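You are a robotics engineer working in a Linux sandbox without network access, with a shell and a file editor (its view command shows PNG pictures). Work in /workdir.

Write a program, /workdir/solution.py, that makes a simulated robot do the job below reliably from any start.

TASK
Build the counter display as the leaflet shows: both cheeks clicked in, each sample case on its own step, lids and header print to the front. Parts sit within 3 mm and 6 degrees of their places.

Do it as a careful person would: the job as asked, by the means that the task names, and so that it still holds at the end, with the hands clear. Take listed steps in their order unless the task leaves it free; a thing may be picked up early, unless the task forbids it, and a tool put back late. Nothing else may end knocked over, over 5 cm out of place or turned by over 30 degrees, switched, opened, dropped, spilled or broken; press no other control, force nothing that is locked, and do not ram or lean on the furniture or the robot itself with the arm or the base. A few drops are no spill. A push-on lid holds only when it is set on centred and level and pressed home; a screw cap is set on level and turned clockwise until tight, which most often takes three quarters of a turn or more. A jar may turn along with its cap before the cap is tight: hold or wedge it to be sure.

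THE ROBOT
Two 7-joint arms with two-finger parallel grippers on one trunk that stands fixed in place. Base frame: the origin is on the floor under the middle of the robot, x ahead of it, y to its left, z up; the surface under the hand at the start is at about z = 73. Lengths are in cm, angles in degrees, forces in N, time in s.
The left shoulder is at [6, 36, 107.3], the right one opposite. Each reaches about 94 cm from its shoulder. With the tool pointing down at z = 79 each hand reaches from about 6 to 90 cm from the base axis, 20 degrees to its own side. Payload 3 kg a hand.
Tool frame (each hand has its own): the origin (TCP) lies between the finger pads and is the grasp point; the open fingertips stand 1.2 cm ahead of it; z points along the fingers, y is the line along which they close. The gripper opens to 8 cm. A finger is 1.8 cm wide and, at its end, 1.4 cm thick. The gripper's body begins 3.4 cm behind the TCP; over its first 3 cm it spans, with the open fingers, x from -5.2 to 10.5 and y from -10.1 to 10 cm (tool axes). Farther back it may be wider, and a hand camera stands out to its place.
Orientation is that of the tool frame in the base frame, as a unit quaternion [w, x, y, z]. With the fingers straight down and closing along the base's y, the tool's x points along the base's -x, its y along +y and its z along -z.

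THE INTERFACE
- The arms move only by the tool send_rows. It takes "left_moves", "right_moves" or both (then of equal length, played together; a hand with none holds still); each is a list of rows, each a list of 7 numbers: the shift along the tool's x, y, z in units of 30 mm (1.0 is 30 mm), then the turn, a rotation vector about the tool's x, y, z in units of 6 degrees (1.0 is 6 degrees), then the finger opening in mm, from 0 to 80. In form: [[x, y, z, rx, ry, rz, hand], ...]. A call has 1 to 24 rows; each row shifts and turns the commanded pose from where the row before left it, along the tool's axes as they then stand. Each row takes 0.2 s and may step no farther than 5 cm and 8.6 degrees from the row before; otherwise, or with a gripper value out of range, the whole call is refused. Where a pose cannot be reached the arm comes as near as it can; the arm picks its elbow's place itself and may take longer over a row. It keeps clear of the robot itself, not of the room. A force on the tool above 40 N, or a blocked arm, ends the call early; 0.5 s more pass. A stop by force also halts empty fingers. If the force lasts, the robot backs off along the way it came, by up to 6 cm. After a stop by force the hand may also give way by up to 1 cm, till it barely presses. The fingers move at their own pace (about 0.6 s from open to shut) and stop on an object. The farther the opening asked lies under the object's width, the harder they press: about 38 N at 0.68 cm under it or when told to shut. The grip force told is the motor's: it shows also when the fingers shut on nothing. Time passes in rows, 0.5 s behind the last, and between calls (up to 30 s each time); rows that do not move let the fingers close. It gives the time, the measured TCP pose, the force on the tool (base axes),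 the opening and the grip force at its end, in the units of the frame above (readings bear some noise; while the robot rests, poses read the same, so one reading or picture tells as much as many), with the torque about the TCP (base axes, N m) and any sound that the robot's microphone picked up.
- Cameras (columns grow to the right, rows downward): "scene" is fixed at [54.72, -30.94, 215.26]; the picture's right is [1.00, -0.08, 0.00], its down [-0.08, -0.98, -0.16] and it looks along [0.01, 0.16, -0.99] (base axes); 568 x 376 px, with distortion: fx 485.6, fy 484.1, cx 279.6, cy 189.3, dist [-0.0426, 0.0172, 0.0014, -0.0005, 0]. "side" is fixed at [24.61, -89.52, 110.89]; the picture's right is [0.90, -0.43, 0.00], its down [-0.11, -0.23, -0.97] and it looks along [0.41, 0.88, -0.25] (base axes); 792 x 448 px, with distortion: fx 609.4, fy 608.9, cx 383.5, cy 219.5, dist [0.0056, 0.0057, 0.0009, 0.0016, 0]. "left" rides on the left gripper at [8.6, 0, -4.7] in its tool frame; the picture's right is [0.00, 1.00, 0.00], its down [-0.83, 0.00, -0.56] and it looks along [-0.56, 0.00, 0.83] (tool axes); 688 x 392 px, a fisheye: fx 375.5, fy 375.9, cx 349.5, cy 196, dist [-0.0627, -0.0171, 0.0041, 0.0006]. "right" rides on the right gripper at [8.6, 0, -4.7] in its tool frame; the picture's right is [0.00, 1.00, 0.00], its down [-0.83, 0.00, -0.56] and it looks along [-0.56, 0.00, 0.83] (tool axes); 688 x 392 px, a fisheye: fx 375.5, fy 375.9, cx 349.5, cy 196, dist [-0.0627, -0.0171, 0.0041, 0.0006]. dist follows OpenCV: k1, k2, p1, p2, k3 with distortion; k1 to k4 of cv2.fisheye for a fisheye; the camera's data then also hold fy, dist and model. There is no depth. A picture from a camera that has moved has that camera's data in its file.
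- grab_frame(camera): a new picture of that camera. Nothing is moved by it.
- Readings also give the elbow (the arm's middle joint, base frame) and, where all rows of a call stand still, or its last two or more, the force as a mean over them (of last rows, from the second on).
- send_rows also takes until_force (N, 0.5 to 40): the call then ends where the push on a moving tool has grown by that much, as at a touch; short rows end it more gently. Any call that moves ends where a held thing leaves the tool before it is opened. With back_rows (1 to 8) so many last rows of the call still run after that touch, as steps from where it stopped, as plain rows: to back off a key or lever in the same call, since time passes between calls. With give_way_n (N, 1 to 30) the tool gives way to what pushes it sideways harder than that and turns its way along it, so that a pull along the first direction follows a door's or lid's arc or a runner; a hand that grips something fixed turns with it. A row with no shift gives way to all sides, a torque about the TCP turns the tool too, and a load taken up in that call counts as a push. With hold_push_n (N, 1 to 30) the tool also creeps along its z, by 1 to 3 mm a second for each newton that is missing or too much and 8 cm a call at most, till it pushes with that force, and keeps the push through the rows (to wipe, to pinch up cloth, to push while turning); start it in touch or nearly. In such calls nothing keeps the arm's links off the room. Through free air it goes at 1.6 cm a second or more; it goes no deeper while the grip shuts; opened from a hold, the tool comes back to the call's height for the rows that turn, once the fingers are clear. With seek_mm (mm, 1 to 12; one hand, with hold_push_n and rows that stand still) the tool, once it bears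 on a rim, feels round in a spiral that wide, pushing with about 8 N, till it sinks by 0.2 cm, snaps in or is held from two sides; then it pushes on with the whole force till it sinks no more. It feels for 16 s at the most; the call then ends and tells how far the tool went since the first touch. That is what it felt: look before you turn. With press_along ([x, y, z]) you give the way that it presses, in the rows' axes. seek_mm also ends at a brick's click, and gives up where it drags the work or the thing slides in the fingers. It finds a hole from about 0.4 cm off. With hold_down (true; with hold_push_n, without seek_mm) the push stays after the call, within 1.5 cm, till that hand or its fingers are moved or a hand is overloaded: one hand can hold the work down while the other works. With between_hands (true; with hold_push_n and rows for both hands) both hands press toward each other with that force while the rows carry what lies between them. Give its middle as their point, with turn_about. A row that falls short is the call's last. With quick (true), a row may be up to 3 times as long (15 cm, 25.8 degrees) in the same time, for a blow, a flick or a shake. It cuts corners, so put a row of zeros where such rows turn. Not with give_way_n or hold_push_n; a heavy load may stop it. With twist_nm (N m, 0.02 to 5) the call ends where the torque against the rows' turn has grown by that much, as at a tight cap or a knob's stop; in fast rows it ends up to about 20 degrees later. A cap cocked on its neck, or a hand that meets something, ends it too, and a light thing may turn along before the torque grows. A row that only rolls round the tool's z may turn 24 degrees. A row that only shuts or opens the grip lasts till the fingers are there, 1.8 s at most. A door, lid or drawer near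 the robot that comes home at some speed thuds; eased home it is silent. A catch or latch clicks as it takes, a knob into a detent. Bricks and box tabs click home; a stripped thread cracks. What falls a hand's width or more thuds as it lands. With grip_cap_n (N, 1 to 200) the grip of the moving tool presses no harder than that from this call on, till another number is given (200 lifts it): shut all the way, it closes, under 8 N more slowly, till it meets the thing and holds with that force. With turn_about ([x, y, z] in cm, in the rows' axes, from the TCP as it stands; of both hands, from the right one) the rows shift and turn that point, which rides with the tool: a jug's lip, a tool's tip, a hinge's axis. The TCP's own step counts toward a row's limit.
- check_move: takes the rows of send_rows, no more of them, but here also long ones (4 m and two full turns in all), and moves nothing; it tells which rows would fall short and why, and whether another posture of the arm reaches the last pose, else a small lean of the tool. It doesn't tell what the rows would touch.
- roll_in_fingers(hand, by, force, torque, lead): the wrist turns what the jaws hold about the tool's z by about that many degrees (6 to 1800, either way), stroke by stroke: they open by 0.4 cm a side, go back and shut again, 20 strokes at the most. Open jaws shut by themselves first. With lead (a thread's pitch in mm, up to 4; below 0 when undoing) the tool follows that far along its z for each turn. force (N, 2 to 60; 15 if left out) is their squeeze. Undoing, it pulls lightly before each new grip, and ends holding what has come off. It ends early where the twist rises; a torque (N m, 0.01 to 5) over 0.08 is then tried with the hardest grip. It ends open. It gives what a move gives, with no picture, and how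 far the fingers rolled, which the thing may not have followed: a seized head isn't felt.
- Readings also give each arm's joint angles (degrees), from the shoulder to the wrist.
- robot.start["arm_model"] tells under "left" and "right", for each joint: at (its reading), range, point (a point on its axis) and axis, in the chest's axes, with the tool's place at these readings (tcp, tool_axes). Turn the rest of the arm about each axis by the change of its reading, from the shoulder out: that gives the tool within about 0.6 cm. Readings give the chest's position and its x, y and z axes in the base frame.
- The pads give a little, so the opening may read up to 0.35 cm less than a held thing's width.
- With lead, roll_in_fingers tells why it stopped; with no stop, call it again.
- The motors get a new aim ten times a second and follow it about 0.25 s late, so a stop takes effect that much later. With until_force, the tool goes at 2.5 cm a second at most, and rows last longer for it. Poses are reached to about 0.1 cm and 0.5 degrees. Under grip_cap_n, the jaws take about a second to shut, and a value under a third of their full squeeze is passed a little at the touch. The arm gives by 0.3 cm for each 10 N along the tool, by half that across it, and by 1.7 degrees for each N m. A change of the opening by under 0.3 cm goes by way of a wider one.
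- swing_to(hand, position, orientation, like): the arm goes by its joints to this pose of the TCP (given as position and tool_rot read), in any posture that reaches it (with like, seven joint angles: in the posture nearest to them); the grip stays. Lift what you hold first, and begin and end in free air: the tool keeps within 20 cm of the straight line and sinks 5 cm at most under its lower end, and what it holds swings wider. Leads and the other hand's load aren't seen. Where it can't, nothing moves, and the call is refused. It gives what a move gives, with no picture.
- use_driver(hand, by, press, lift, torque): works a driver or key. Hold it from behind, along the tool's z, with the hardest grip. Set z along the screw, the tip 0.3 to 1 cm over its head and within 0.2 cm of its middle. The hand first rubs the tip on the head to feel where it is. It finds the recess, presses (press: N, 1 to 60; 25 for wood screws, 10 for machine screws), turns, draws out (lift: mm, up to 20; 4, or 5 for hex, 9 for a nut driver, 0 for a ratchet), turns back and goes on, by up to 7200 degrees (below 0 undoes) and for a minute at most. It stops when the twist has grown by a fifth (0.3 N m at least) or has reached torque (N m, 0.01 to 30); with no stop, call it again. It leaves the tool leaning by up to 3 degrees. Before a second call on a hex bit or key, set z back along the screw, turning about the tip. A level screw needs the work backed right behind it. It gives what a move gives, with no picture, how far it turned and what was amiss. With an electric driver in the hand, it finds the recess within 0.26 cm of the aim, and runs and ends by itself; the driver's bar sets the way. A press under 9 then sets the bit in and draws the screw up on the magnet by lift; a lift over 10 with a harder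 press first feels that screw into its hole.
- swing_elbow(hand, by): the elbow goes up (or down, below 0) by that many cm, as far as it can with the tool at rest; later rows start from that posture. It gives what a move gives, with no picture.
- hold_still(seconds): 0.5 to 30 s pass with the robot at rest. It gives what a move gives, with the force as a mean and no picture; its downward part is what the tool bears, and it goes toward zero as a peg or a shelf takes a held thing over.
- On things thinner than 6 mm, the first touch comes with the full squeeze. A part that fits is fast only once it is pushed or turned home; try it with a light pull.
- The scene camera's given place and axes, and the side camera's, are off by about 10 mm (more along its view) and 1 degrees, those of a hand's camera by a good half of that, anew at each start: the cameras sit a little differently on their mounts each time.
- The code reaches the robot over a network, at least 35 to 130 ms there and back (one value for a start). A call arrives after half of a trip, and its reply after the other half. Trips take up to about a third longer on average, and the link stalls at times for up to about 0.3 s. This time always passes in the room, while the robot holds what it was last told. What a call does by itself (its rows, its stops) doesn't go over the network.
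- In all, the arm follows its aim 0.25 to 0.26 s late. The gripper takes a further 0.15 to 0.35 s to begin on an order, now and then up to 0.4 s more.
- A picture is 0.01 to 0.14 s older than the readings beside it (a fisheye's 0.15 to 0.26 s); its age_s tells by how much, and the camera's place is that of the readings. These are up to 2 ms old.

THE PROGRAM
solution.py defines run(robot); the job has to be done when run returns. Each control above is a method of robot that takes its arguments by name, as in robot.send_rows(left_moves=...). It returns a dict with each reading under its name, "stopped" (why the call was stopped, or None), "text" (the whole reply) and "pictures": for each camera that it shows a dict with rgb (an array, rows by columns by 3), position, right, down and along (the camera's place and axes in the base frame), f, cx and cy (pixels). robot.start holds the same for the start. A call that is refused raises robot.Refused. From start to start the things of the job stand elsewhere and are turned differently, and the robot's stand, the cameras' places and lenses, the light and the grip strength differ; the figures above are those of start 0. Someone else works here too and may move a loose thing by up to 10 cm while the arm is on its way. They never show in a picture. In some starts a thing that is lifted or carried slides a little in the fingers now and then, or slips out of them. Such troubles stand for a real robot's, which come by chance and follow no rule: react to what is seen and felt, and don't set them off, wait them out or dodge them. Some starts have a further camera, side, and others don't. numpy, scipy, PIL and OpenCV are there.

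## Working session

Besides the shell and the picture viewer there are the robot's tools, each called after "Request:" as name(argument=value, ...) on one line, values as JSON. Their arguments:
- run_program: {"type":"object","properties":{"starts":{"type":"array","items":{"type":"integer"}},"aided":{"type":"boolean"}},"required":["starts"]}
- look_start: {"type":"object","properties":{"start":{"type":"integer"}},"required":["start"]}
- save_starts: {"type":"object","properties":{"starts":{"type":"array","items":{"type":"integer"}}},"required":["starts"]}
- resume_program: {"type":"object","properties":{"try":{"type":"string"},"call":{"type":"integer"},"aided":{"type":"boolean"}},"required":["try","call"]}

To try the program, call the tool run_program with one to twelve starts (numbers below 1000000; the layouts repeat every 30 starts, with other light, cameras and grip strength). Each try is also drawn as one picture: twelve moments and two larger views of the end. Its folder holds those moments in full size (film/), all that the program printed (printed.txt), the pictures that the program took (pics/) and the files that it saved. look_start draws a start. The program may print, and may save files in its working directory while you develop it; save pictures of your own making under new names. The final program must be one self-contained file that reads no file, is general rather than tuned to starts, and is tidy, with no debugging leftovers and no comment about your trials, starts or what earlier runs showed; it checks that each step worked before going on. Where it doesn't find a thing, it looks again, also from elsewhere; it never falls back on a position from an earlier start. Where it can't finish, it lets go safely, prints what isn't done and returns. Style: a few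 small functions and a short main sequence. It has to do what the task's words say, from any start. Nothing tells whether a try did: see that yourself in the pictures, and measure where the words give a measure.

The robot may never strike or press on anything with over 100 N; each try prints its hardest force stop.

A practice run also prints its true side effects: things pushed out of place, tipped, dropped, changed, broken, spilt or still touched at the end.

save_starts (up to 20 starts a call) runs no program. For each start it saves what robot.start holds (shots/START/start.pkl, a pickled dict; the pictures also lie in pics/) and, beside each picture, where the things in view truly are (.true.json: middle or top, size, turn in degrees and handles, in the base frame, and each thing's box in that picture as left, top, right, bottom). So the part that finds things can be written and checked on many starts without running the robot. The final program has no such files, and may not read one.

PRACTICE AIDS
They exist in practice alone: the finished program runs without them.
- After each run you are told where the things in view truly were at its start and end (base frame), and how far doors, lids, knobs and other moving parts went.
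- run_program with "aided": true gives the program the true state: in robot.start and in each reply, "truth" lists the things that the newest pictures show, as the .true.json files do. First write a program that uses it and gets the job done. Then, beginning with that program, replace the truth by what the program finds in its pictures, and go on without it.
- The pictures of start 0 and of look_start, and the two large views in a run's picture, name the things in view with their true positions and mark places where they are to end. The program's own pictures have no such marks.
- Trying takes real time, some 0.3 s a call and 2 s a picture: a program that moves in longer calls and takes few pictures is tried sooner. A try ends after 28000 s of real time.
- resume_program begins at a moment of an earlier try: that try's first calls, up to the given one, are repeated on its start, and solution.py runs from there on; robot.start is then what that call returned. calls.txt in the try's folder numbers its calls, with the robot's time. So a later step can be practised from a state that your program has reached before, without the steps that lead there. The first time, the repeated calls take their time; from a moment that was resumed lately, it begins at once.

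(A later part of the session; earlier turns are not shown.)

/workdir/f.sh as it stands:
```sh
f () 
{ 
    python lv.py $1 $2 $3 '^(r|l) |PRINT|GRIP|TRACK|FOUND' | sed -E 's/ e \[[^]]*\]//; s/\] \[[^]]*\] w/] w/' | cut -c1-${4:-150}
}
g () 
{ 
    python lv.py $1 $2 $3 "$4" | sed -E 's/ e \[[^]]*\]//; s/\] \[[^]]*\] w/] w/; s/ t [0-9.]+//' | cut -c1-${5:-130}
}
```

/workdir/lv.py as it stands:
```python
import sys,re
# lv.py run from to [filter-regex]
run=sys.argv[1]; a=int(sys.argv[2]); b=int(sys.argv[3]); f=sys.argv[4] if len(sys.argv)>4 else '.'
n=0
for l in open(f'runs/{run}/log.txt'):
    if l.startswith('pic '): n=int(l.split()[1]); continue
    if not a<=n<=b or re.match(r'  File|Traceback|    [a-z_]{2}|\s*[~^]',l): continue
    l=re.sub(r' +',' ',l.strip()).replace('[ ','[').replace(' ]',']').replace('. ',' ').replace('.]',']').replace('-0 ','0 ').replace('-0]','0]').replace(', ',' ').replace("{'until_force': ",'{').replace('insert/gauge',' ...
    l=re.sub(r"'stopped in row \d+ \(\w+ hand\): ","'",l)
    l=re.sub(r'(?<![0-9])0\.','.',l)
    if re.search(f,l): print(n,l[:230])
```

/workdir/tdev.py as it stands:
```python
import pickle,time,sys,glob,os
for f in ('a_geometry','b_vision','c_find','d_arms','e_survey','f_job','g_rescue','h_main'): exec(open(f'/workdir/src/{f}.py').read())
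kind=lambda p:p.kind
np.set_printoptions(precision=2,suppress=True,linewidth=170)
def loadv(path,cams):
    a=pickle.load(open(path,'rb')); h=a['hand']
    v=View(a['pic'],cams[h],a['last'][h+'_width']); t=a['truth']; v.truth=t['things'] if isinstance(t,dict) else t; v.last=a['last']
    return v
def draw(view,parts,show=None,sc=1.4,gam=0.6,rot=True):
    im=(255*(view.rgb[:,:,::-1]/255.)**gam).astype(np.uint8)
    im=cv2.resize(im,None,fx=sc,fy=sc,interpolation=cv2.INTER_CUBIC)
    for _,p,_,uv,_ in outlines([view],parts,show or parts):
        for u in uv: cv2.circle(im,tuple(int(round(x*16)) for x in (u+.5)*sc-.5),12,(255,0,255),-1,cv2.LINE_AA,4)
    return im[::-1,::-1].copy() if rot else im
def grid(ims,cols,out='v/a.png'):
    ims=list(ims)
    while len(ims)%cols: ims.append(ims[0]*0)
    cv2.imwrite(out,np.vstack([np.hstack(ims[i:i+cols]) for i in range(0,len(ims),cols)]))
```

```bash
cd /workdir; . ./f.sh; for r in 127 131; do echo == $r; g 028_start$r 28 145 'STAGED|PRINT|FOUND|TRACK (fetch|hand_over|inspect (red|black))|fetch/drag [0-9]+ \{.hold|GRIP' 118 | sed -E 's/moved \[[^]]*\] //; s/the (black|red|green|yellow|blue) case //' | grep -v "not found" | uniq | head -36; done
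```

```text
== 127
31 GRIP black case right [0 0 7.55] tips 6.35 lean 0 cpu .5
32 STAGED black case [-2.21 -14.97 7.95 -.08 .16 2.2]
32 PRINT slipped out of the right hand
39 FOUND [('black case' .67)]
39 PRINT the right hand does not reach far enough
46 FOUND [('black case' .91)]
47 TRACK fetch black case err [.01 .01 -.04 .16 100] sup .86
47 PRINT lies where the fingers cannot get at it
54 FOUND [('black case' .88)]
55 TRACK fetch black case err [-.04 -.01 -.36 -.05 100] sup .84
55 PRINT lies where the fingers cannot get at it
55 PRINT GAVE UP could not be put in
56 GRIP red case right [0 0 5.7] tips 4.50 lean 0 cpu .1
57 STAGED red case [4.03 -15.02 11.15 .16 .16 -2.18]
57 PRINT slipped out of the right hand
64 FOUND [('red case' .44)]
69 FOUND [('red case' .39)]
76 FOUND [('red case' .35)]
81 FOUND [('red case' .39)]
81 PRINT GAVE UP could not be put in
82 GRIP yellow case right [0 0 5.7] tips 4.50 lean 0 cpu .1
83 STAGED yellow case [-7.45 -22.72 8.94 -.26 -.13 -174.55]
83 PRINT slipped out of the right hand
90 FOUND [('yellow case' .95)]
91 TRACK fetch yellow case err [.06 0 .05 .68 90] sup .85
91 r fetch/drag 39 {'hold_push_n': 6} [65.77 -51.71 77.91] F [.4 .4 5.5] w 3.96
96 FOUND [('yellow case' .91)]
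97 TRACK fetch yellow case err [.09 -.03 .05 .31 90] sup .85
97 PRINT the other hand cannot take over the yellow case
98 PRINT the other hand cannot take over the yellow case
98 PRINT GAVE UP could not be put in
99 PRINT is no longer where it was
100 PRINT is no longer where it was
101 PRINT is no longer where it was
103 PRINT the foot is no longer where it was
110 FOUND [('green case' .53)]
== 131
29 GRIP black case right [0 0 5.7] tips 4.50 lean 0 cpu .1
30 STAGED black case [-2.24 -15.1 8.69 .08 -.24 2.22]
30 PRINT slipped out of the right hand
37 FOUND [('black case' .92)]
38 GRIP black case right [0 -2.5 5.7] tips 4.50 lean 0 cpu .3
42 TRACK inspect black case err [-.04 -.04 0 .55 0] sup .80
43 GRIP red case right [0 0 5.7] tips 4.50 lean 0 cpu .2
44 STAGED red case [2.99 -14.95 8.85 -.08 0 -1.99]
44 PRINT slipped out of the right hand
51 FOUND [('red case' .94)]
52 GRIP red case right [0 0 5.7] tips 4.50 lean 0 cpu .2
56 TRACK inspect red case err [.01 -.02 0 -.45 0] sup .88
56 GRIP red case left [0 0 7.55] tips 6.35 lean 0 cpu .7
58 TRACK inspect red case err [.02 .05 0 -.14 0] sup .86
59 GRIP yellow case right [0 0 5.7] tips 4.50 lean 0 cpu .1
60 STAGED yellow case [-4.97 -14.95 11.5 .32 .17 2.22]
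60 PRINT slipped out of the right hand
67 FOUND [('yellow case' .94)]
68 TRACK fetch yellow case err [.07 .1 .05 -.41 90] sup .59
68 PRINT is no longer where it was
75 FOUND [('yellow case' .93)]
76 TRACK fetch yellow case err [.07 .1 .05 -.25 90] sup .59
76 PRINT is no longer where it was
76 PRINT GAVE UP could not be put in
77 TRACK fetch green case err [.06 -.02 .04 .07 90] sup .82
77 r fetch/drag 11 {'hold_push_n': 6} [67.96 -27.93 77.93] F [1.3 -.2 4.9] w 4.0
82 FOUND [('green case' .38)]
87 FOUND [('green case' .58)]
94 FOUND [('green case' .95)]
95 TRACK fetch green case err [.01 -.04 .04 -.11 90] sup .78
95 GRIP green case left [0 5.4 5.89] tips 4.50 lean 15 cpu .3
97 TRACK hand_over green case err [-.02 .02 -.03 .29 23] sup .80
97 GRIP green case left [0 5.4 5.89] tips 4.50 lean 15 cpu .3
98 TRACK hand_over green case err [-.02 .01 -.02 .11 23] sup .85
98 GRIP green case left [0 5.4 5.89] tips 4.50 lean 15 cpu .3
98 STAGED green case [-2.22 .03 23.19 5.07 12.6 1.06]
```

```bash
cd /workdir && python show.py 028_start127 3 0.7 39 47 62 028_start131:66 028_start131:68 028_start131:126
```

```text
(no output)
```

View /workdir/v/a.png

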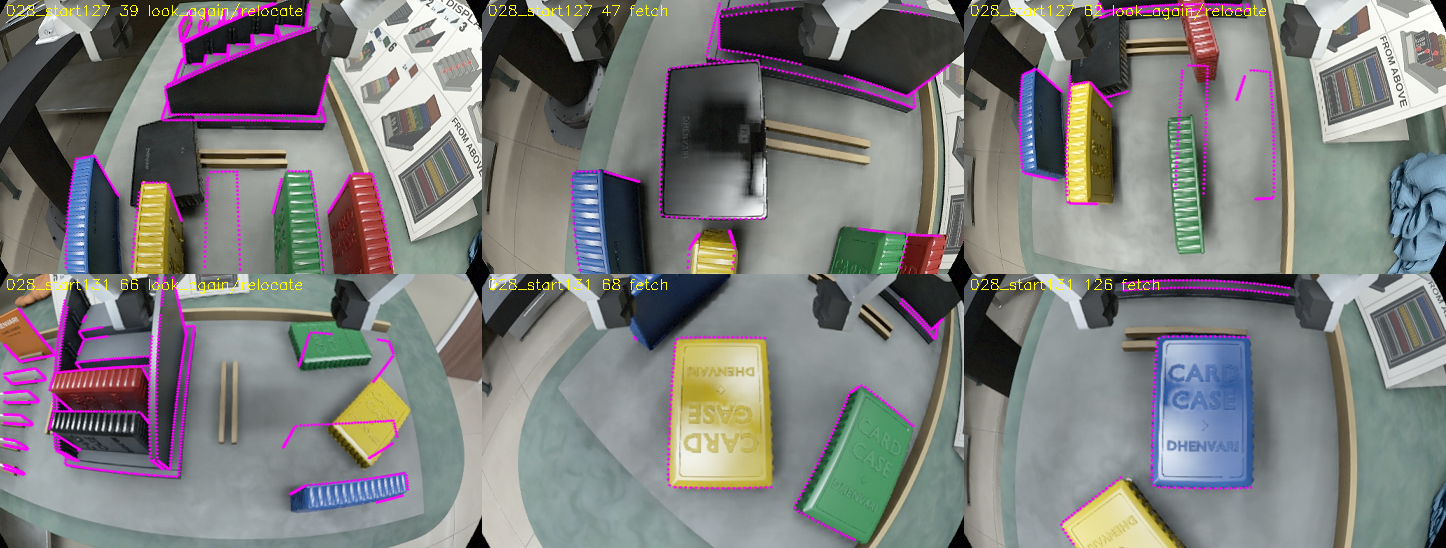

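```bash
cd /workdir && wc -l src/*.py && cat build.sh && cat src/a_geometry.py src/b_vision.py
```

```text
  232 src/a_geometry.py
  214 src/b_vision.py
   81 src/c_find.py
  179 src/d_arms.py
  237 src/e_survey.py
  262 src/f_job.py
  250 src/g_rescue.py
  131 src/h_main.py
  101 src/z_dev.py
 1687 total
cd /workdir
if [ "$1" = final ]; then cat src/[a-y]_*.py > solution.py; else cat src/[a-z]_*.py > solution.py; fi
python -m pyflakes solution.py 2>/dev/null; python -c "import ast;ast.parse(open('solution.py').read())"; wc -l solution.py
"""Builds the counter display: two cheeks, five lips, five sample cases, the header card.

Lengths are in cm, angles in degrees, poses are 4x4 matrices.  Every part has its origin in the
middle of its bottom face, z up and x through its thickness; the foot's x points to the back of the
display.  Parts are found by fitting their outlines to the pictures of the hand cameras.  One hand
carries a part, and the other hand's camera checks how it lies in the fingers before it goes in.
"""
import collections
import contextlib
import functools
import itertools
import math

import cv2
import numpy as np
from numpy.linalg import inv, norm
from scipy.optimize import least_squares
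from scipy.spatial import ConvexHull
from scipy.spatial.transform import Rotation


BOARD = 74.2               # height of the kit board on the table
AISLE = 15.0               # the middle of the free strip between the foot and the rows beside it
PARK = (45, 42, 110)       # where the left hand is out of the way; the right one opposite


class Trouble(Exception):
    """A step did not work."""


class OutOfReach(Trouble):
    """An arm fell short of a pose."""


# ---------------------------------------------------------------- poses

def pose(xyz=(0, 0, 0), rot=(0, 0, 0)):
    T = np.eye(4)
    T[:3, :3] = Rotation.from_rotvec(rot, degrees=True).as_matrix()
    T[:3, 3] = xyz
    return T


def six(T):
    """Shift and rotation vector of a pose."""
    return np.r_[T[:3, 3], Rotation.from_matrix(T[:3, :3]).as_rotvec(degrees=True)]


def apply(T, points):
    return np.asarray(points) @ T[:3, :3].T + T[:3, 3]


def up(T, height):
    return pose((0, 0, height)) @ T


def turn(yaw):
    return pose(rot=(0, 0, yaw))


def heading(T):
    return math.degrees(math.atan2(-T[0, 1], T[1, 1]))


def upright(T):
    return pose(T[:3, 3], (0, 0, heading(T)))


def tool(xyz, yaw=0, lean=0):
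    """A hand pointing down, its camera facing yaw, its wrist leaning to the camera's side."""
    return pose(xyz, (0, 0, yaw)) @ pose(rot=(0, 180 - lean, 0))


def steps(A, B, length, angle=7.5):
    """Poses from A (left out) to B; the heading turns without passing 180 degrees."""
    yaw = heading(B) - heading(A)
    rest = six(inv(A) @ turn(-yaw) @ B)[3:]
    shift = B[:3, 3] - A[:3, 3]
    count = max(1, math.ceil(norm(shift) / length), math.ceil((abs(yaw) + norm(rest)) / angle))
    return [pose(A[:3, 3] + shift * s, (0, 0, yaw * s)) @ pose(-A[:3, 3]) @ A @ pose(rot=rest * s)
            for s in np.arange(1, count + 1) / count]


# ---------------------------------------------------------------- shapes

def prism(profile, x0, x1):
    """Bounding planes of a convex, counter-clockwise (y, z) profile drawn out along x."""
    a = np.array(profile, float)
    side = np.roll(a, -1, 0) - a
    ny, nz = (np.c_[side[:, 1], -side[:, 0]] / norm(side, axis=1)[:, None]).T
    return np.vstack([np.c_[0 * ny, ny, nz, ny * a[:, 0] + nz * a[:, 1]],
                      [1, 0, 0, max(x0, x1)], [-1, 0, 0, -min(x0, x1)]])


def rims(profile, x0, x1):
    """The edges of such a prism."""
    edges = []
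    for a, b in zip(profile, profile[1:] + profile[:1]):
        edges += [((x0, *a), (x1, *a))] + [((x, *a), (x, *b)) for x in (x0, x1)]
    return edges


def rectangle(y0, y1, z0, z1):
    return [(min(y0, y1), z0), (max(y0, y1), z0), (max(y0, y1), z1), (min(y0, y1), z1)]


def box(x0, x1, *rest):
    return prism(rectangle(*rest), x0, x1)


class Shape:
    """Convex solids, and points with directions along the edges that show in pictures."""

    def __init__(self, solids, edges, gap=0.4, creased=False):
        self.solids, self.creased = np.array(solids), creased
        points, ways = [], []
        for a, b in np.array(edges, float):
            length = norm(b - a)
            marks = np.linspace(0.3, length - 0.3, int((length - 0.6) / gap) + 2) if length > 0.9 else [length / 2]
            points += [a + (b - a) * m / length for m in marks]
            ways += [(b - a) / length] * len(marks)
        self.points, self.ways = np.array(points), np.array(ways)
        low, high = np.min(edges, (0, 1)), np.max(edges, (0, 1))
        self.middle, self.size = (low + high) / 2, high - low

    def showing(self, eye):
        """Which edge points stand out, seen from the eye: the silhouette, or all that face the eye."""
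        shown = ~hidden(eye, self.points, self.solids)
        return shown if self.creased else shown & ~hidden(2 * self.points - eye, self.points, self.solids)


def boxes(*sizes, gap=0.4):
    edges = [edge for size in sizes for edge in rims(rectangle(*size[2:]), *size[:2])]
    return Shape([box(*size) for size in sizes], edges, gap)


def cheek_shape(side):
    """A cheek, its y toward the front of the display; the lips' rails are on its inner face."""
    rails = [box(-side * 0.4, -side * 0.8, y - 0.5, y + 0.5, 6.3 - y / 2, 9.3 - y / 2) for y in range(10, -10, -4)]
    rails.append(box(-side * 0.4, -side * 0.8, -10.5, -9.5, 9.3, 14.8))
    profile = [(-10.63, 0), (10.63, 0), (10.63, 5.57), (-10.63, 15.8)]
    return Shape([prism(profile, -0.4, 0.4), *rails], rims(profile, -0.4, 0.4), creased=True)


def case_shape():
    """A case with cut corners and a bevelled lid; without bottom edges, for which the lid's frame would be taken."""
    rings = [[(x, side * y, z) for side in (1, -1) for y, z in ((half, low), (half, top - cut), (half - cut, top))[::side]]
             for x, half, low, top, cut in ((1.25, 6.17, 0, 7.99, 0.25), (-0.95, 6.17, 0, 7.99, 0.25), (-1.22, 5.72, 0.45, 7.54, 0.08))]
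    planes = np.unique(ConvexHull(np.vstack(rings)).equations.round(6), axis=0) * (1, 1, 1, -1)
    return Shape([planes], [edge for ring in rings for edge in zip(ring, ring[1:])] + list(zip(*rings[:2]))[1:-1])


def foot_shape():
    xs, zs = (-10.6, -6.6, -2.6, 1.4, 5.4, 10.6), (1.8, 3.8, 5.8, 7.8, 9.8)
    solids = [box(-11.6, 11.6, -8.8, 8.8, 0, 0.6)] + [box(x, 10.6, -6.55, 6.55, 0, z) for x, z in zip(xs, zs)]
    edges = [((x, -6.55, z), (x, 6.55, z)) for i, z in enumerate(zs) for x in xs[i:i + 2]][1:]
    for s in (1, -1):
        solids += [box(-11.6, 11.6, s * 7.65, s * 8.8, 0, 1.8), box(s * 10.78, s * 11.6, -8.8, 8.8, 0, 1.8)]
        edges += [((s * 11.58, -8.8, 1.8), (s * 11.58, 8.8, 1.8)), ((-11.6, s * 8.8, 1.8), (11.6, s * 8.8, 1.8)),
                  ((-10.78, s * 7.65, 1.8), (10.78, s * 7.65, 1.8))]
        edges += [((xs[i], s * 6.55, z), (xs[i + 1], s * 6.55, z)) for i, z in enumerate(zs)]
        edges += [((x, s * 6.55, z - 2), (x, s * 6.55, z)) for x, z in zip(xs[1:], zs[1:])]
    return Shape(solids, edges, creased=True)


@functools.lru_cache(None)
def hand_shape(width):
    """Body, rear block, camera, wrist and fingers in the tool frame."""
    fingers = [size for w, s in ((width / 2, 1), (-width / 2, -1))
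               for size in ((-0.9, 0.9, w, w + s * 1.45, -1.1, 1.2), (-1.1, 1.1, w, w + s * 2.6, -3.4, -1.1))]
    return boxes((-2.1, 2.1, -10.2, 10.2, -10.8, -3.4), (-5.2, -2.1, -1.7, 1.7, -8, -4.4),
                 (2.1, 10.8, -1.5, 1.5, -8, -4.9), (-4.4, 4.4, -4.4, 4.4, -26, -10.8), *fingers, gap=1.2)


@functools.lru_cache(None)
def pad_shape(width):
    """The border between a finger and its black pad, and the pad's end, on the camera's side."""
    corners = [[(0.9, s * (width / 2 + y), z) for y, z in ((0.92, -0.62), (0.92, 0.88), (-0.05, 0.88))] for s in (1, -1)]
    return Shape([], [edge for line in corners for edge in zip(line, line[1:])], 0.1)


FOOT = foot_shape()
LIP = boxes((-0.15, 0.15, -6.55, 6.55, 0, 3.8))
CASE = case_shape()
HEADER = boxes((-0.15, 0.15, -6.55, 6.55, 0, 15.2))


class Part:
    """A thing with a pose of its own, or one given relative to the hand or part that holds it."""

    def __init__(self, name, shape, local=np.eye(4), place=None):
        self.name, self.shape, self.local, self.kind = name, shape, local, name.split()[-1]
        self.place, self.origin = place, None          # where it belongs on the foot; where it last stood
        self.base, self.camera, self.clicked = None, None, False

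    @property
    def pose(self):
        return self.local if self.base is None else self.base.pose @ self.local

    def put(self, T, base=None):
        self.base, self.local = base, T if base is None else inv(base.pose) @ T

    def flip(self, axis):
        """Half a turn about the part's own x, y or z, which leaves a box where it is."""
        middle = np.array((0, 0, self.shape.size[2] / 2))
        return pose(middle, 180 * np.eye(3)[axis]) @ pose(-middle)


def hidden(eye, points, solids):
    """Which points lie behind one of the solids, seen from the eye."""
    way = eye - points
    start = points + way * (0.06 / norm(way, axis=1))[:, None]
    room = solids[:, :, 3:] - 0.002 - solids[:, :, :3] @ start.T
    rate = solids[:, :, :3] @ way.T
    t = room / np.where(abs(rate) < 1e-9, 1e-9, rate)
    return (np.where(rate <= -1e-9, t, 0).max(1).clip(0) < np.where(rate > -1e-9, t, 1).min(1).clip(None, 1)).any(0)


def outside(points, solids):
    """About how far each point lies outside the solids; below 0 inside."""
    return (solids[:, :, :3] @ points.T - solids[:, :, 3:]).max(1).min(0)


def clearance(shape, T, parts):
    """About how near a shape at that pose comes to the parts."""
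    nearest = 12.0
    for part in parts:
        M, other = inv(part.pose) @ T, part.shape
        if norm(apply(M, shape.middle) - other.middle) < (norm(shape.size) + norm(other.size)) / 2 + nearest:
            nearest = min(nearest, outside(apply(M, shape.points), other.solids).min(),
                          outside(apply(inv(M), other.points), shape.solids).min())
    return nearest


# ---------------------------------------------------------------- pictures

MOUNT = pose((8.6, 0, -4.7), (0, -34.2, 0)) @ pose(rot=(0, 0, 90))     # how a hand camera is meant to sit


class Camera:
    """How a hand camera really sits in the tool frame."""

    def __init__(self):
        self.local = MOUNT


class View:
    """A picture of a hand camera."""

    def __init__(self, picture, camera, hand, width):
        self.lens, self.camera, self.tool = picture, camera, hand
        self.rgb = picture["rgb"].astype(np.float32)
        self.pads = Part("pads", pad_shape(round(width, 2)), self.tool)
        self.fingers = np.array([box(-x, x, s * (width / 2 - 0.15), s * (width / 2 + y), z0, z1) for s in (1, -1)
                                 for x, y, z0, z1 in ((1.2, 1.7, -1.3, 1.5), (1.4, 2.9, -5, -0.5))])

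    @property
    def pose(self):
        return self.tool @ self.camera.local

    def pixels(self, points):
        """Pixel places of points given in the camera's frame."""
        lens, k = self.lens, self.lens["dist"]
        r = np.hypot(points[..., 0], points[..., 1]) + 1e-9
        a = np.minimum(np.arctan2(r, points[..., 2]), 1.5)
        a2 = a * a
        scale = a * (1 + a2 * (k[0] + a2 * (k[1] + a2 * (k[2] + a2 * k[3])))) / r
        return np.stack([lens["f"] * points[..., 0] * scale + lens["cx"],
                         lens["fy"] * points[..., 1] * scale + lens["cy"]], -1)

    def project(self, points):
        return self.pixels(apply(inv(self.pose), points))

    def shows(self, uv):
        height, width = self.rgb.shape[:2]
        u, v = uv[..., 0], uv[..., 1]
        return ((u > 5) & (u < width - 6) & (v > 5) & (v < height - 6)
                & (np.hypot(u - self.lens["cx"], v - self.lens["cy"]) < 0.92 * self.lens["f"]))

    def sees(self, points, parts):
        """Which of these points are in the picture and not behind the fingers or the parts."""
        seen = self.shows(self.project(points))
        for T, solids in [(self.tool, self.fingers)] + [(p.pose, p.shape.solids) for p in parts if p.camera is not self.camera]:
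            back = inv(T)
            seen[seen] = ~hidden(apply(back, self.pose[:3, 3]), apply(back, points[seen]), solids)
        return seen

    def edges(self, part, parts):
        """The visible edge points of a part, and points a little way along the edges, in its own frame."""
        shape, T = part.shape, part.pose
        seen = (self.shows(self.project(apply(T, shape.points))) if part is self.pads else
                self.sees(apply(T, shape.points), parts) & shape.showing(apply(inv(T), self.pose[:3, 3])))
        return np.array([shape.points[seen], shape.points[seen] + 0.02 * shape.ways[seen]])


def pieces(parts, part):
    """A part and what it bears."""
    return [part] + [other for other in parts if other.base is part]


def outlines(views, parts, chosen):
    """For each view and chosen part that it shows: own edge points, their pixels, normals in the picture."""
    for view, part in itertools.product(views, chosen):
        points = view.edges(part, parts)
        uv, farther = view.project(apply(part.pose, points))
        length = norm(farther - uv, axis=1)
        keep = length > 0.04
        if keep.any():
            yield view, part, points[0, keep], uv[keep], (farther - uv)[keep, ::-1] * (-1, 1) / length[keep, None]


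def sample(image, uv):
    grid = uv.reshape(len(uv), -1, 2).astype(np.float32)
    values = cv2.remap(image, grid[..., 0], grid[..., 1], cv2.INTER_CUBIC, borderMode=cv2.BORDER_REPLICATE)
    return values.reshape(uv.shape[:-1] + image.shape[2:])


def edge_profiles(view, uv, normals, reach):
    """Edge strength across each outline point, and the offsets at which it is taken."""
    across = np.arange(-reach - 1.5, reach + 1.6, 0.5)
    along = normals[:, ::-1] * (1, -1)
    grid = (uv[:, None, None] + across[:, None, None] * normals[:, None, None]
            + np.arange(-3, 4)[:, None] * along[:, None, None])
    colour = sample(view.rgb, grid).mean(2)
    return norm(colour[:, 4:] - colour[:, :-4], axis=2) / 12 ** 0.5, across[2:-2]


def nearest_edges(view, uv, normals, reach):
    """For each outline point the offset of the likeliest edge, and a weight (0 for none)."""
    strength, offsets = edge_profiles(view, uv, normals, reach)
    a, b, c, offsets = strength[:, :-2], strength[:, 1:-1], strength[:, 2:], offsets[1:-1]
    score = np.where((b >= a) & (b > c) & (b > 1.5), np.minimum(b, 12) ** 0.5 * np.exp(-(offsets / reach) ** 2), 0)
    best = np.arange(len(uv)), score.argmax(1)
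    a, b, c = a[best], b[best], c[best]
    found = score[best] > 0
    return (found * (offsets[best[1]] + 0.25 * (a - c) / np.minimum(a - 2 * b + c, -1e-6)),
            found * np.minimum(b / 6, 1))


def match_edges(views, parts, free, reach):
    """Pairs outline points with edges in the views: those of free parts, and the finger pads for a free camera."""
    matches, chosen = [], [part for part in parts if part in free or part.base in free]
    for view in views:
        for _, part, points, uv, normals in outlines([view], parts, chosen + [view.pads] * (view.camera in free)):
            offsets, weights = nearest_edges(view, uv, normals, reach)
            matches.append((view, part, points, uv + offsets[:, None] * normals, normals, weights))
    return matches


def fit(views, parts, free, reaches=(6, 4, 2.5, 2)):
    """Moves the free parts and cameras, each with six sigmas of its own, onto the pictures' edges."""
    columns = {thing: slice(6 * i, 6 * i + 6) for i, thing in enumerate(free)}
    first = {thing: thing.local for thing in free}
    prior = np.concatenate([np.array(sigmas, float) for sigmas in free.values()]) ** -2.0
    change = np.zeros(len(prior))

    def slopes(points, gradient):
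        return np.c_[gradient, np.radians(np.cross(points, gradient))]

    for reach in reaches:
        matches = match_edges(views, parts, free, reach)
        for _ in range(4):
            normal, pull = np.diag(prior), prior * change
            for view, part, points, targets, normals, weights in matches:
                M = inv(view.pose) @ part.pose
                seen = apply(M, points)
                across = ((view.pixels(seen + np.eye(4, 3)[:, None] * 1e-3) - targets) * normals).sum(2)
                miss, gradient = across[3], (across[:3] - across[3]).T / 1e-3
                J = np.zeros((len(points), len(prior)))
                if view.camera in free:
                    J[:, columns[view.camera]] = -slopes(seen, gradient)
                if part in free:
                    J[:, columns[part]] = slopes(points, gradient @ M[:3, :3])
                if part.base in free:
                    J[:, columns[part.base]] = slopes(apply(part.local, points), gradient @ (M @ inv(part.local))[:3, :3])
                weighted = J.T * weights / (1 + (4 * miss / reach) ** 2) / 4
                normal += weighted @ J
                pull += weighted @ miss
            change -= np.linalg.solve(normal, pull)
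            for thing, column in columns.items():
                thing.local = first[thing] @ pose(change[column][:3], change[column][3:])


def support(views, parts, part):
    """The share of the visible outline of a part, and of what it bears, that lies on edges in the pictures."""
    hits = [np.zeros(10)]
    for view, _, _, uv, normals in outlines(views, parts, pieces(parts, part)):
        offsets, weights = nearest_edges(view, uv, normals, 2)
        hits.append((abs(offsets) < 1.3) * np.minimum(2 * weights, 1))
    return float(np.concatenate(hits).mean())


@functools.lru_cache(16)
def edge_maps(view, slack):
    """For eight directions, how clear an edge lies within slack pixels of each pixel."""
    smooth = cv2.GaussianBlur(np.sqrt(view.rgb + 5), (0, 0), 1)
    gx, gy = (cv2.Sobel(smooth, cv2.CV_32F, *d) / 8 for d in ((1, 0), (0, 1)))
    maps = []
    for angle in np.arange(8) * np.pi / 8:
        c, s = math.cos(angle), math.sin(angle)
        edge = (norm(gx * c + gy * s, axis=2) - 1.5 * norm(gx * s - gy * c, axis=2)).clip(0, 0.3) / 0.3
        edge = cv2.GaussianBlur(cv2.dilate(edge, np.ones((slack, slack))), (0, 0), 0.3 * slack + 0.5)
        maps.append(edge - 0.7 * cv2.blur(edge, (8 * slack + 9,) * 2))
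    return np.array(maps)


def search(views, parts, part, spans, steps, slack):
    """Puts a part at that pose on a grid around its present one whose outline is best seen."""
    axes = [np.arange(-(span // step), span // step + 1) * step if span else [0] for span, step in zip(spans, steps)]
    shifts = np.array(list(itertools.product(*axes[:3])), float)
    turns = [pose(part.shape.middle, rot) @ pose(-part.shape.middle) for rot in itertools.product(*axes[3:])]
    scores = np.zeros((len(turns), len(shifts)))
    for view in views:
        maps, M = edge_maps(view, slack), inv(view.pose) @ part.pose
        edges = np.hstack([apply(inv(part.pose) @ piece.pose, view.edges(piece, parts)) for piece in pieces(parts, part)])
        edges = edges[:, ::edges.shape[1] // 150 + 1]
        for score, T in zip(scores, turns):
            points, farther = apply(M @ T, edges)
            along = view.pixels(farther) - view.pixels(points)
            direction = np.rint(np.arctan2(along[:, 0], -along[:, 1]) * 8 / np.pi).astype(int) % 8
            uv = view.pixels((points + (shifts @ M[:3, :3].T)[:, None]).astype(np.float32))
            shown = view.shows(uv)
            u, v = np.moveaxis(np.rint(uv * shown[..., None]).astype(int), -1, 0)
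            score += (maps[direction, v, u] * shown).sum(1)
    best_turn, best_shift = np.unravel_index(scores.argmax(), scores.shape)
    part.local = part.local @ pose(shifts[best_shift]) @ turns[best_turn]


def sharpness(views, parts, part):
    """How strong the edges right under a part's outline are, from 0 to 1."""
    strengths = [edge_profiles(view, uv, normals, 0.5)[0].max(1)
                 for view, _, _, uv, normals in outlines(views, parts, pieces(parts, part))]
    return np.sqrt(np.concatenate([np.zeros(10), *strengths]).clip(0, 25) / 25).mean()


def track(views, parts, part, sigmas, spans, steps, slack=1):
    """Fits a part where it is believed to be, unless a search finds a better pose.  Returns the support."""
    believed = part.local
    fit(views, parts, {part: sigmas}, (4, 3, 2))
    near, to_beat = part.local, sharpness(views, parts, part) + 0.015
    part.local = believed
    search(views, parts, part, spans, steps, slack)
    fit(views, parts, {part: sigmas}, (3, 2, 2))
    if sharpness(views, parts, part) < to_beat:
        part.local = near
    return support(views, parts, part)
```

```bash
cd /workdir && cat src/c_find.py src/d_arms.py
```

```text
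# ---------------------------------------------------------------- telling parts by colour and print

HUES = {"red": (355, 14), "yellow": (48, 14), "green": (135, 32), "blue": (220, 20)}
CELL = 0.2


def likeness(rgb, colour, width):
    """How much each pixel of a plan view looks like a face of that colour and width."""
    if colour == "white":
        grey = rgb.mean(2) + 5
        ridge = grey / cv2.morphologyEx(grey, cv2.MORPH_OPEN, np.ones((int(width / CELL) + 4,) * 2)) - 1
        return cv2.GaussianBlur(ridge / 0.3, (0, 0), 0.7).clip(0, 1)
    matt = cv2.morphologyEx(rgb.clip(0, 255), cv2.MORPH_OPEN, np.ones((5, 5)))
    hue, saturation, value = cv2.split(cv2.cvtColor(matt, cv2.COLOR_RGB2HSV))
    if colour == "black":
        return ((70 - value) / 30).clip(0, 1) * ((30 - saturation * value) / 12).clip(0, 1)
    middle, spread = HUES[colour]
    return ((2 - abs((hue - middle + 180) % 360 - 180) / spread / 0.75).clip(0, 1)
            * ((saturation * value / (value + 10) - 0.3) / 0.2).clip(0, 1))


def find_tops(views, frame, side, colour, size, known):
    """Poses on one side of a frame at which the views agree on the top of a box of that colour, best first."""
    x, y = np.meshgrid(np.arange(-26, 20, CELL), side * 28 + np.arange(-24, 24, CELL), indexing="ij")
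    points = apply(frame, np.stack([x, y, np.full_like(x, size[2])], -1))
    coarse = points[::4, ::4]
    carved, count = np.ones(x.shape, np.float32), np.zeros(x.shape)
    for view in views:
        seen = view.sees(coarse.reshape(-1, 3), known).reshape(coarse.shape[:2])
        seen = cv2.resize(seen.astype(np.float32), x.shape[::-1]) > 0.9
        carved[seen] = np.minimum(carved, likeness(sample(view.rgb, view.project(points)), colour, size[0]))[seen]
        count += seen
    carved *= count >= 2
    marks = np.arange(-45, 46) * CELL
    yaws, scores = np.arange(-90, 90, 3), []
    for yaw in np.radians(yaws):
        beyond = np.maximum(abs(marks[:, None] * np.cos(yaw) + marks * np.sin(yaw)) - size[0] / 2,
                            abs(marks * np.cos(yaw) - marks[:, None] * np.sin(yaw)) - size[1] / 2)
        inner, ring = (0.5 - beyond / CELL).clip(0, 1), (beyond > 0.3) & (beyond < 0.9)
        scores.append(cv2.filter2D(carved, -1, inner / inner.sum() - ring / ring.sum()))
    best, yaw = np.max(scores, 0), yaws[np.argmax(scores, 0)]
    while best.max() > 0.3:
        at = np.unravel_index(best.argmax(), best.shape)
        T = pose((x[at], y[at], 0), (0, 0, yaw[at]))
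        yield frame @ T
        near = abs(apply(inv(T), np.stack([x, y, 0 * x], -1)))
        best[(near[..., 0] < size[0] + 1.5) & (near[..., 1] < size[1])] = 0


def colour_of(views, others, case):
    """The colour that shows most where the other parts leave a case's body in sight."""
    y, z = np.meshgrid(np.arange(-5, 5, CELL), np.arange(1, 7, CELL))
    points = apply(case.pose, np.stack([0 * y, y, z], -1))
    patches = [(sample(view.rgb, view.project(points)), view.sees(points.reshape(-1, 3), others)) for view in views]
    return max(("black", *HUES), key=lambda colour: sum(likeness(rgb, colour, 0).ravel()[seen].sum() for rgb, seen in patches))


def face_picture(view, part, parts, heights):
    """The face of a part that is turned to the camera, spread flat: colours, what is seen, and where."""
    toward = np.sign(apply(inv(part.pose), view.pose[:3, 3])[0])
    across, z = np.meshgrid(np.arange(-5.2, 5.2, 0.05), np.arange(*heights, 0.05))
    points = apply(part.pose, np.stack([0 * z + toward * abs(part.shape.points[:, 0]).max(), toward * across, z], -1))
    seen = cv2.erode(view.sees(points.reshape(-1, 3), parts).reshape(z.shape).astype(np.uint8), np.ones((13, 13))) > 0
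    return sample(view.rgb, view.project(points)), seen, across, z


def print_contrast(view, part, parts):
    """How much busier a face is where a lid or header has its lettering; None if too little is seen."""
    rgb, seen, across, z = face_picture(view, part, parts, (1.6, 6.3) if part.kind == "case" else (4, 14))
    grey = cv2.GaussianBlur(np.sqrt(rgb.clip(0).max(2) + 10), (0, 0), 1.2)
    detail = abs(grey - cv2.GaussianBlur(grey, (1, 0), 0, sigmaY=3))
    if part.kind == "case":
        lettered = [abs(across - column) < 0.45 for column in (-2.75, -0.6, 2.9)]
        blank = [abs(across - column) < 0.25 for column in (-4.2, 0.65, 4.2)]
    else:
        lettered, blank = [z > 9], [z < 6.5]
    levels = [[math.log(np.percentile(detail[zone & seen], 70) + 0.003) for zone in zones if (zone & seen).sum() > 250]
              for zones in (lettered, blank)]
    return math.exp(np.mean(levels[0]) - np.mean(levels[1])) if all(levels) else None


# ---------------------------------------------------------------- arms

class Arm(Part):
    """A hand: its measured pose, the pose that it is told to hold, its camera and its load."""

    def __init__(self, robot, name, side):
        super().__init__(name, None)
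        self.robot, self.side, self.camera = robot, side, Camera()
        self.load, self.snaps = None, 0
        self.read(robot.start)
        self.aim, self.opening = self.pose, 8.0

    def read(self, reply):
        w, x, y, z = reply[f"{self.name}_tool_rot"]
        self.local = pose(reply[f"{self.name}_position"], Rotation.from_quat((x, y, z, w)).as_rotvec(degrees=True))
        self.width = reply[f"{self.name}_width"]
        self.shape = hand_shape(round(self.width, 1))
        self.reply = reply
        self.snaps += "snap" in reply["text"]

    def reaches(self, T, spare=0.5):
        """Whether the wrist is within the arm's length, and the hand's lean and turn within their range."""
        wrist = T[:3, 3] - 20.7 * T[:3, 2] - (6, 36 * self.side, 107.3)
        along = wrist @ T[:3, 2]
        return (T[2, 2] < 0.1 and norm(wrist) > 28 and math.hypot(along, norm(wrist - along * T[:3, 2]) - 8.8) < 71.9 - spare
                and -125 < -self.side * heading(T) < 170)

    def send(self, poses, **options):
        """Plays the poses as rows.  Returns why the robot stopped early, or None."""
        for first in range(0, len(poses), 24):
            rows = []
            for T in poses[first:first + 24]:
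                rows.append([*map(float, six(inv(self.aim) @ T) / (3, 3, 3, 6, 6, 6)), 10.0 * self.opening])
                self.aim = T
            self.read(self.robot.send_rows(**{f"{self.name}_moves": rows}, **options))
            stopped = self.reply["stopped"] or ("out of reach" if "out of reach" in self.reply["text"] else None)
            # Rows are relative, so an aim drawn toward the reading makes the next move take out the miss.
            miss = six(inv(self.aim) @ self.pose) * (1 if stopped else 0.6)
            self.aim = self.aim @ pose(miss[:3], miss[3:])
            self.check_load()
            if stopped:
                return stopped
        return None

    def check_load(self):
        if self.load and self.width < 0.4 * self.load.shape.size[0]:
            part, self.load = self.load, None
            part.put(part.pose)
            raise Trouble(f"the {part.name} slipped out of the {self.name} hand")

    def go(self, goal, step=4.0):
        stopped = self.send(steps(self.aim, goal, step))
        if stopped == "out of reach" and norm(goal[:3, 3] - self.pose[:3, 3]) > 0.3:
            stopped = self.send(steps(self.aim, goal, step))
        if stopped == "out of reach" and norm(goal[:3, 3] - self.pose[:3, 3]) > 3:
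            raise OutOfReach(f"the {self.name} hand does not reach far enough")
        if stopped and stopped != "out of reach":
            raise Trouble(f"the {self.name} hand was stopped: {stopped}")

    def settle(self, goal):
        """Comes down onto a pose in short moves, each of which takes out some of the last one's miss."""
        for height in (0.6, 0.3, 0):
            self.go(up(goal, height), 2.0)

    def feel(self, goal, force, step=0.3, angle=7.5):
        """Goes toward a pose until something pushes back with that force; tells whether it did."""
        stopped = self.send(steps(self.aim, goal, step, angle), until_force=force)
        if stopped and "as was asked" not in stopped:
            raise Trouble(f"the {self.name} hand was stopped: {stopped}")
        return bool(stopped)

    def lower(self, depth, force, step=0.3):
        return self.feel(up(self.aim, -depth), force, step)

    def fingers(self, opening):
        self.opening = opening
        self.send([self.aim] * 4)

    def raise_elbow(self):
        """Brings up an elbow that has drifted sideways, toward the end of the shoulder's range."""
        if abs(self.reply[f"{self.name}_joint angles"][0]) > 50:
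            self.read(self.robot.swing_elbow(hand=self.name, by=30))
            self.aim = self.pose

    def twisted(self):
        """Whether the shoulder has turned over to the far side of its range."""
        return abs(self.reply[f"{self.name}_joint angles"][0]) > 95

    def swing(self, goal):
        """Goes to a pose by its joints, into the posture of the start; this frees a wrist that is at its stops."""
        x, y, z, w = Rotation.from_matrix(goal[:3, :3]).as_quat().tolist()
        self.read(self.robot.swing_to(hand=self.name, position=goal[:3, 3].tolist(), orientation=[w, x, y, z],
                                      like=self.robot.start[f"{self.name}_joint angles"]))
        self.aim = self.pose

    def picture(self):
        self.read(self.robot.hold_still(seconds=0.5))
        self.check_load()
        return View(self.robot.grab_frame(camera=self.name)["pictures"][self.name], self.camera, self.pose, self.width)


class Bench:
    """The two arms and all that is known to stand on the kit board."""

    def __init__(self, robot):
        self.arms = {side: Arm(robot, name, side) for name, side in (("left", 1), ("right", -1))}
        self.foot = Part("foot", FOOT, pose((62, 0, BOARD)))
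        self.parts, self.board, self.rails = [self.foot], self.foot.pose, []

    def things(self):
        return self.parts + list(self.arms.values())

    def room(self, arm, T, sag=0.0):
        """How near a hand at that pose comes to the parts and the board, with its load hanging that much low."""
        others, bodies = [part for part in self.parts if part is not arm.load], [(arm.shape, T)]
        if arm.load:
            bodies.append((arm.load.shape, up(T @ arm.load.local, -sag)))
        return min(min(clearance(shape, at, others), apply(at, shape.points)[:, 2].min() - BOARD - 1)
                   for shape, at in bodies)

    def route(self, arm, goal):
        """The corners of the lowest way to a pose that is clear, if it can be so also for a load that slides."""
        if not arm.reaches(goal, -3):
            raise OutOfReach(f"the {arm.name} hand does not reach far enough")
        start = arm.aim
        for sag, rise in itertools.product((2.2, 1, 0), np.arange(0, 36, 1.5)):
            level = min(start[2, 3], goal[2, 3]) + rise
            a, b = (up(T, max(0, level - T[2, 3])) for T in (start, goal))
            if (all(arm.reaches(T, 0) or np.allclose(T, end) for T, end in ((a, start), (b, goal)))
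                    and all(self.room(arm, T, sag) > 1.2 for T in [a] + steps(a, b, 2, 10))):
                return [T for T, last in ((a, start), (b, a), (goal, b)) if not np.allclose(T, last, atol=1e-3)]
        raise OutOfReach(f"no clear way for the {arm.name} hand")

    def travel(self, arm, goal):
        """Goes to a pose; the other hand is parked first if it is in the way."""
        if not arm.load:
            arm.raise_elbow()
        route, other = self.route(arm, goal), self.arms[-arm.side]
        passed = [T for a, b in zip([arm.aim] + route, route) for T in steps(a, b, 3, 15)]
        if other.aim[1, 3] * other.side < PARK[1] - 1 and any(clearance(arm.shape, T, [other]) < 4.5 for T in passed):
            self.park(other)
        for corner in route:
            arm.go(corner)

    def park(self, arm):
        goal = tool(np.multiply(PARK, (1, arm.side, 1)))
        for corner in self.route(arm, goal):
            try:
                arm.go(corner)
            except OutOfReach:
                return arm.swing(goal)

    def untwist(self, arm):
        if arm.twisted() and not arm.load:
            self.park(arm)
            arm.swing(arm.aim)

    def camera_poses(self, arm, target, distance, yaw, lean):
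        """Free poses at which a hand's camera points at a point, the nearest to the wish first."""
        changes = itertools.product((0, 3, 6, 10), (0, 15, -15, 30), (0, 10, -10, 20, -20, 30, 40))
        for farther, outward, lower in sorted(changes, key=lambda c: 3 * c[0] + abs(c[1]) + abs(c[2])):
            T = tool((0, 0, 0), yaw - arm.side * outward, lean + lower)
            T = pose(target - apply(T @ MOUNT, (0, 0, distance + farther))) @ T
            if arm.reaches(T) and self.room(arm, T) > 2.5:
                yield T

    def look(self, arm, frame, target, distance, yaw, lean, shy=False):
        """A picture of a point; the point and the yaw are given in a frame.  A shy hand keeps off the other."""
        arm.opening, misses = 8.0, 0
        for T in self.camera_poses(arm, apply(frame, target), distance, heading(frame) + yaw, lean):
            if misses < 5 and not (shy and clearance(arm.shape, T, [self.arms[-arm.side]]) < 4.9 + 1.5 * misses):
                try:
                    self.travel(arm, T)
                    return arm.picture()
                except OutOfReach:
                    misses += 1
        raise OutOfReach(f"the {arm.name} hand finds no place to look from")
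```

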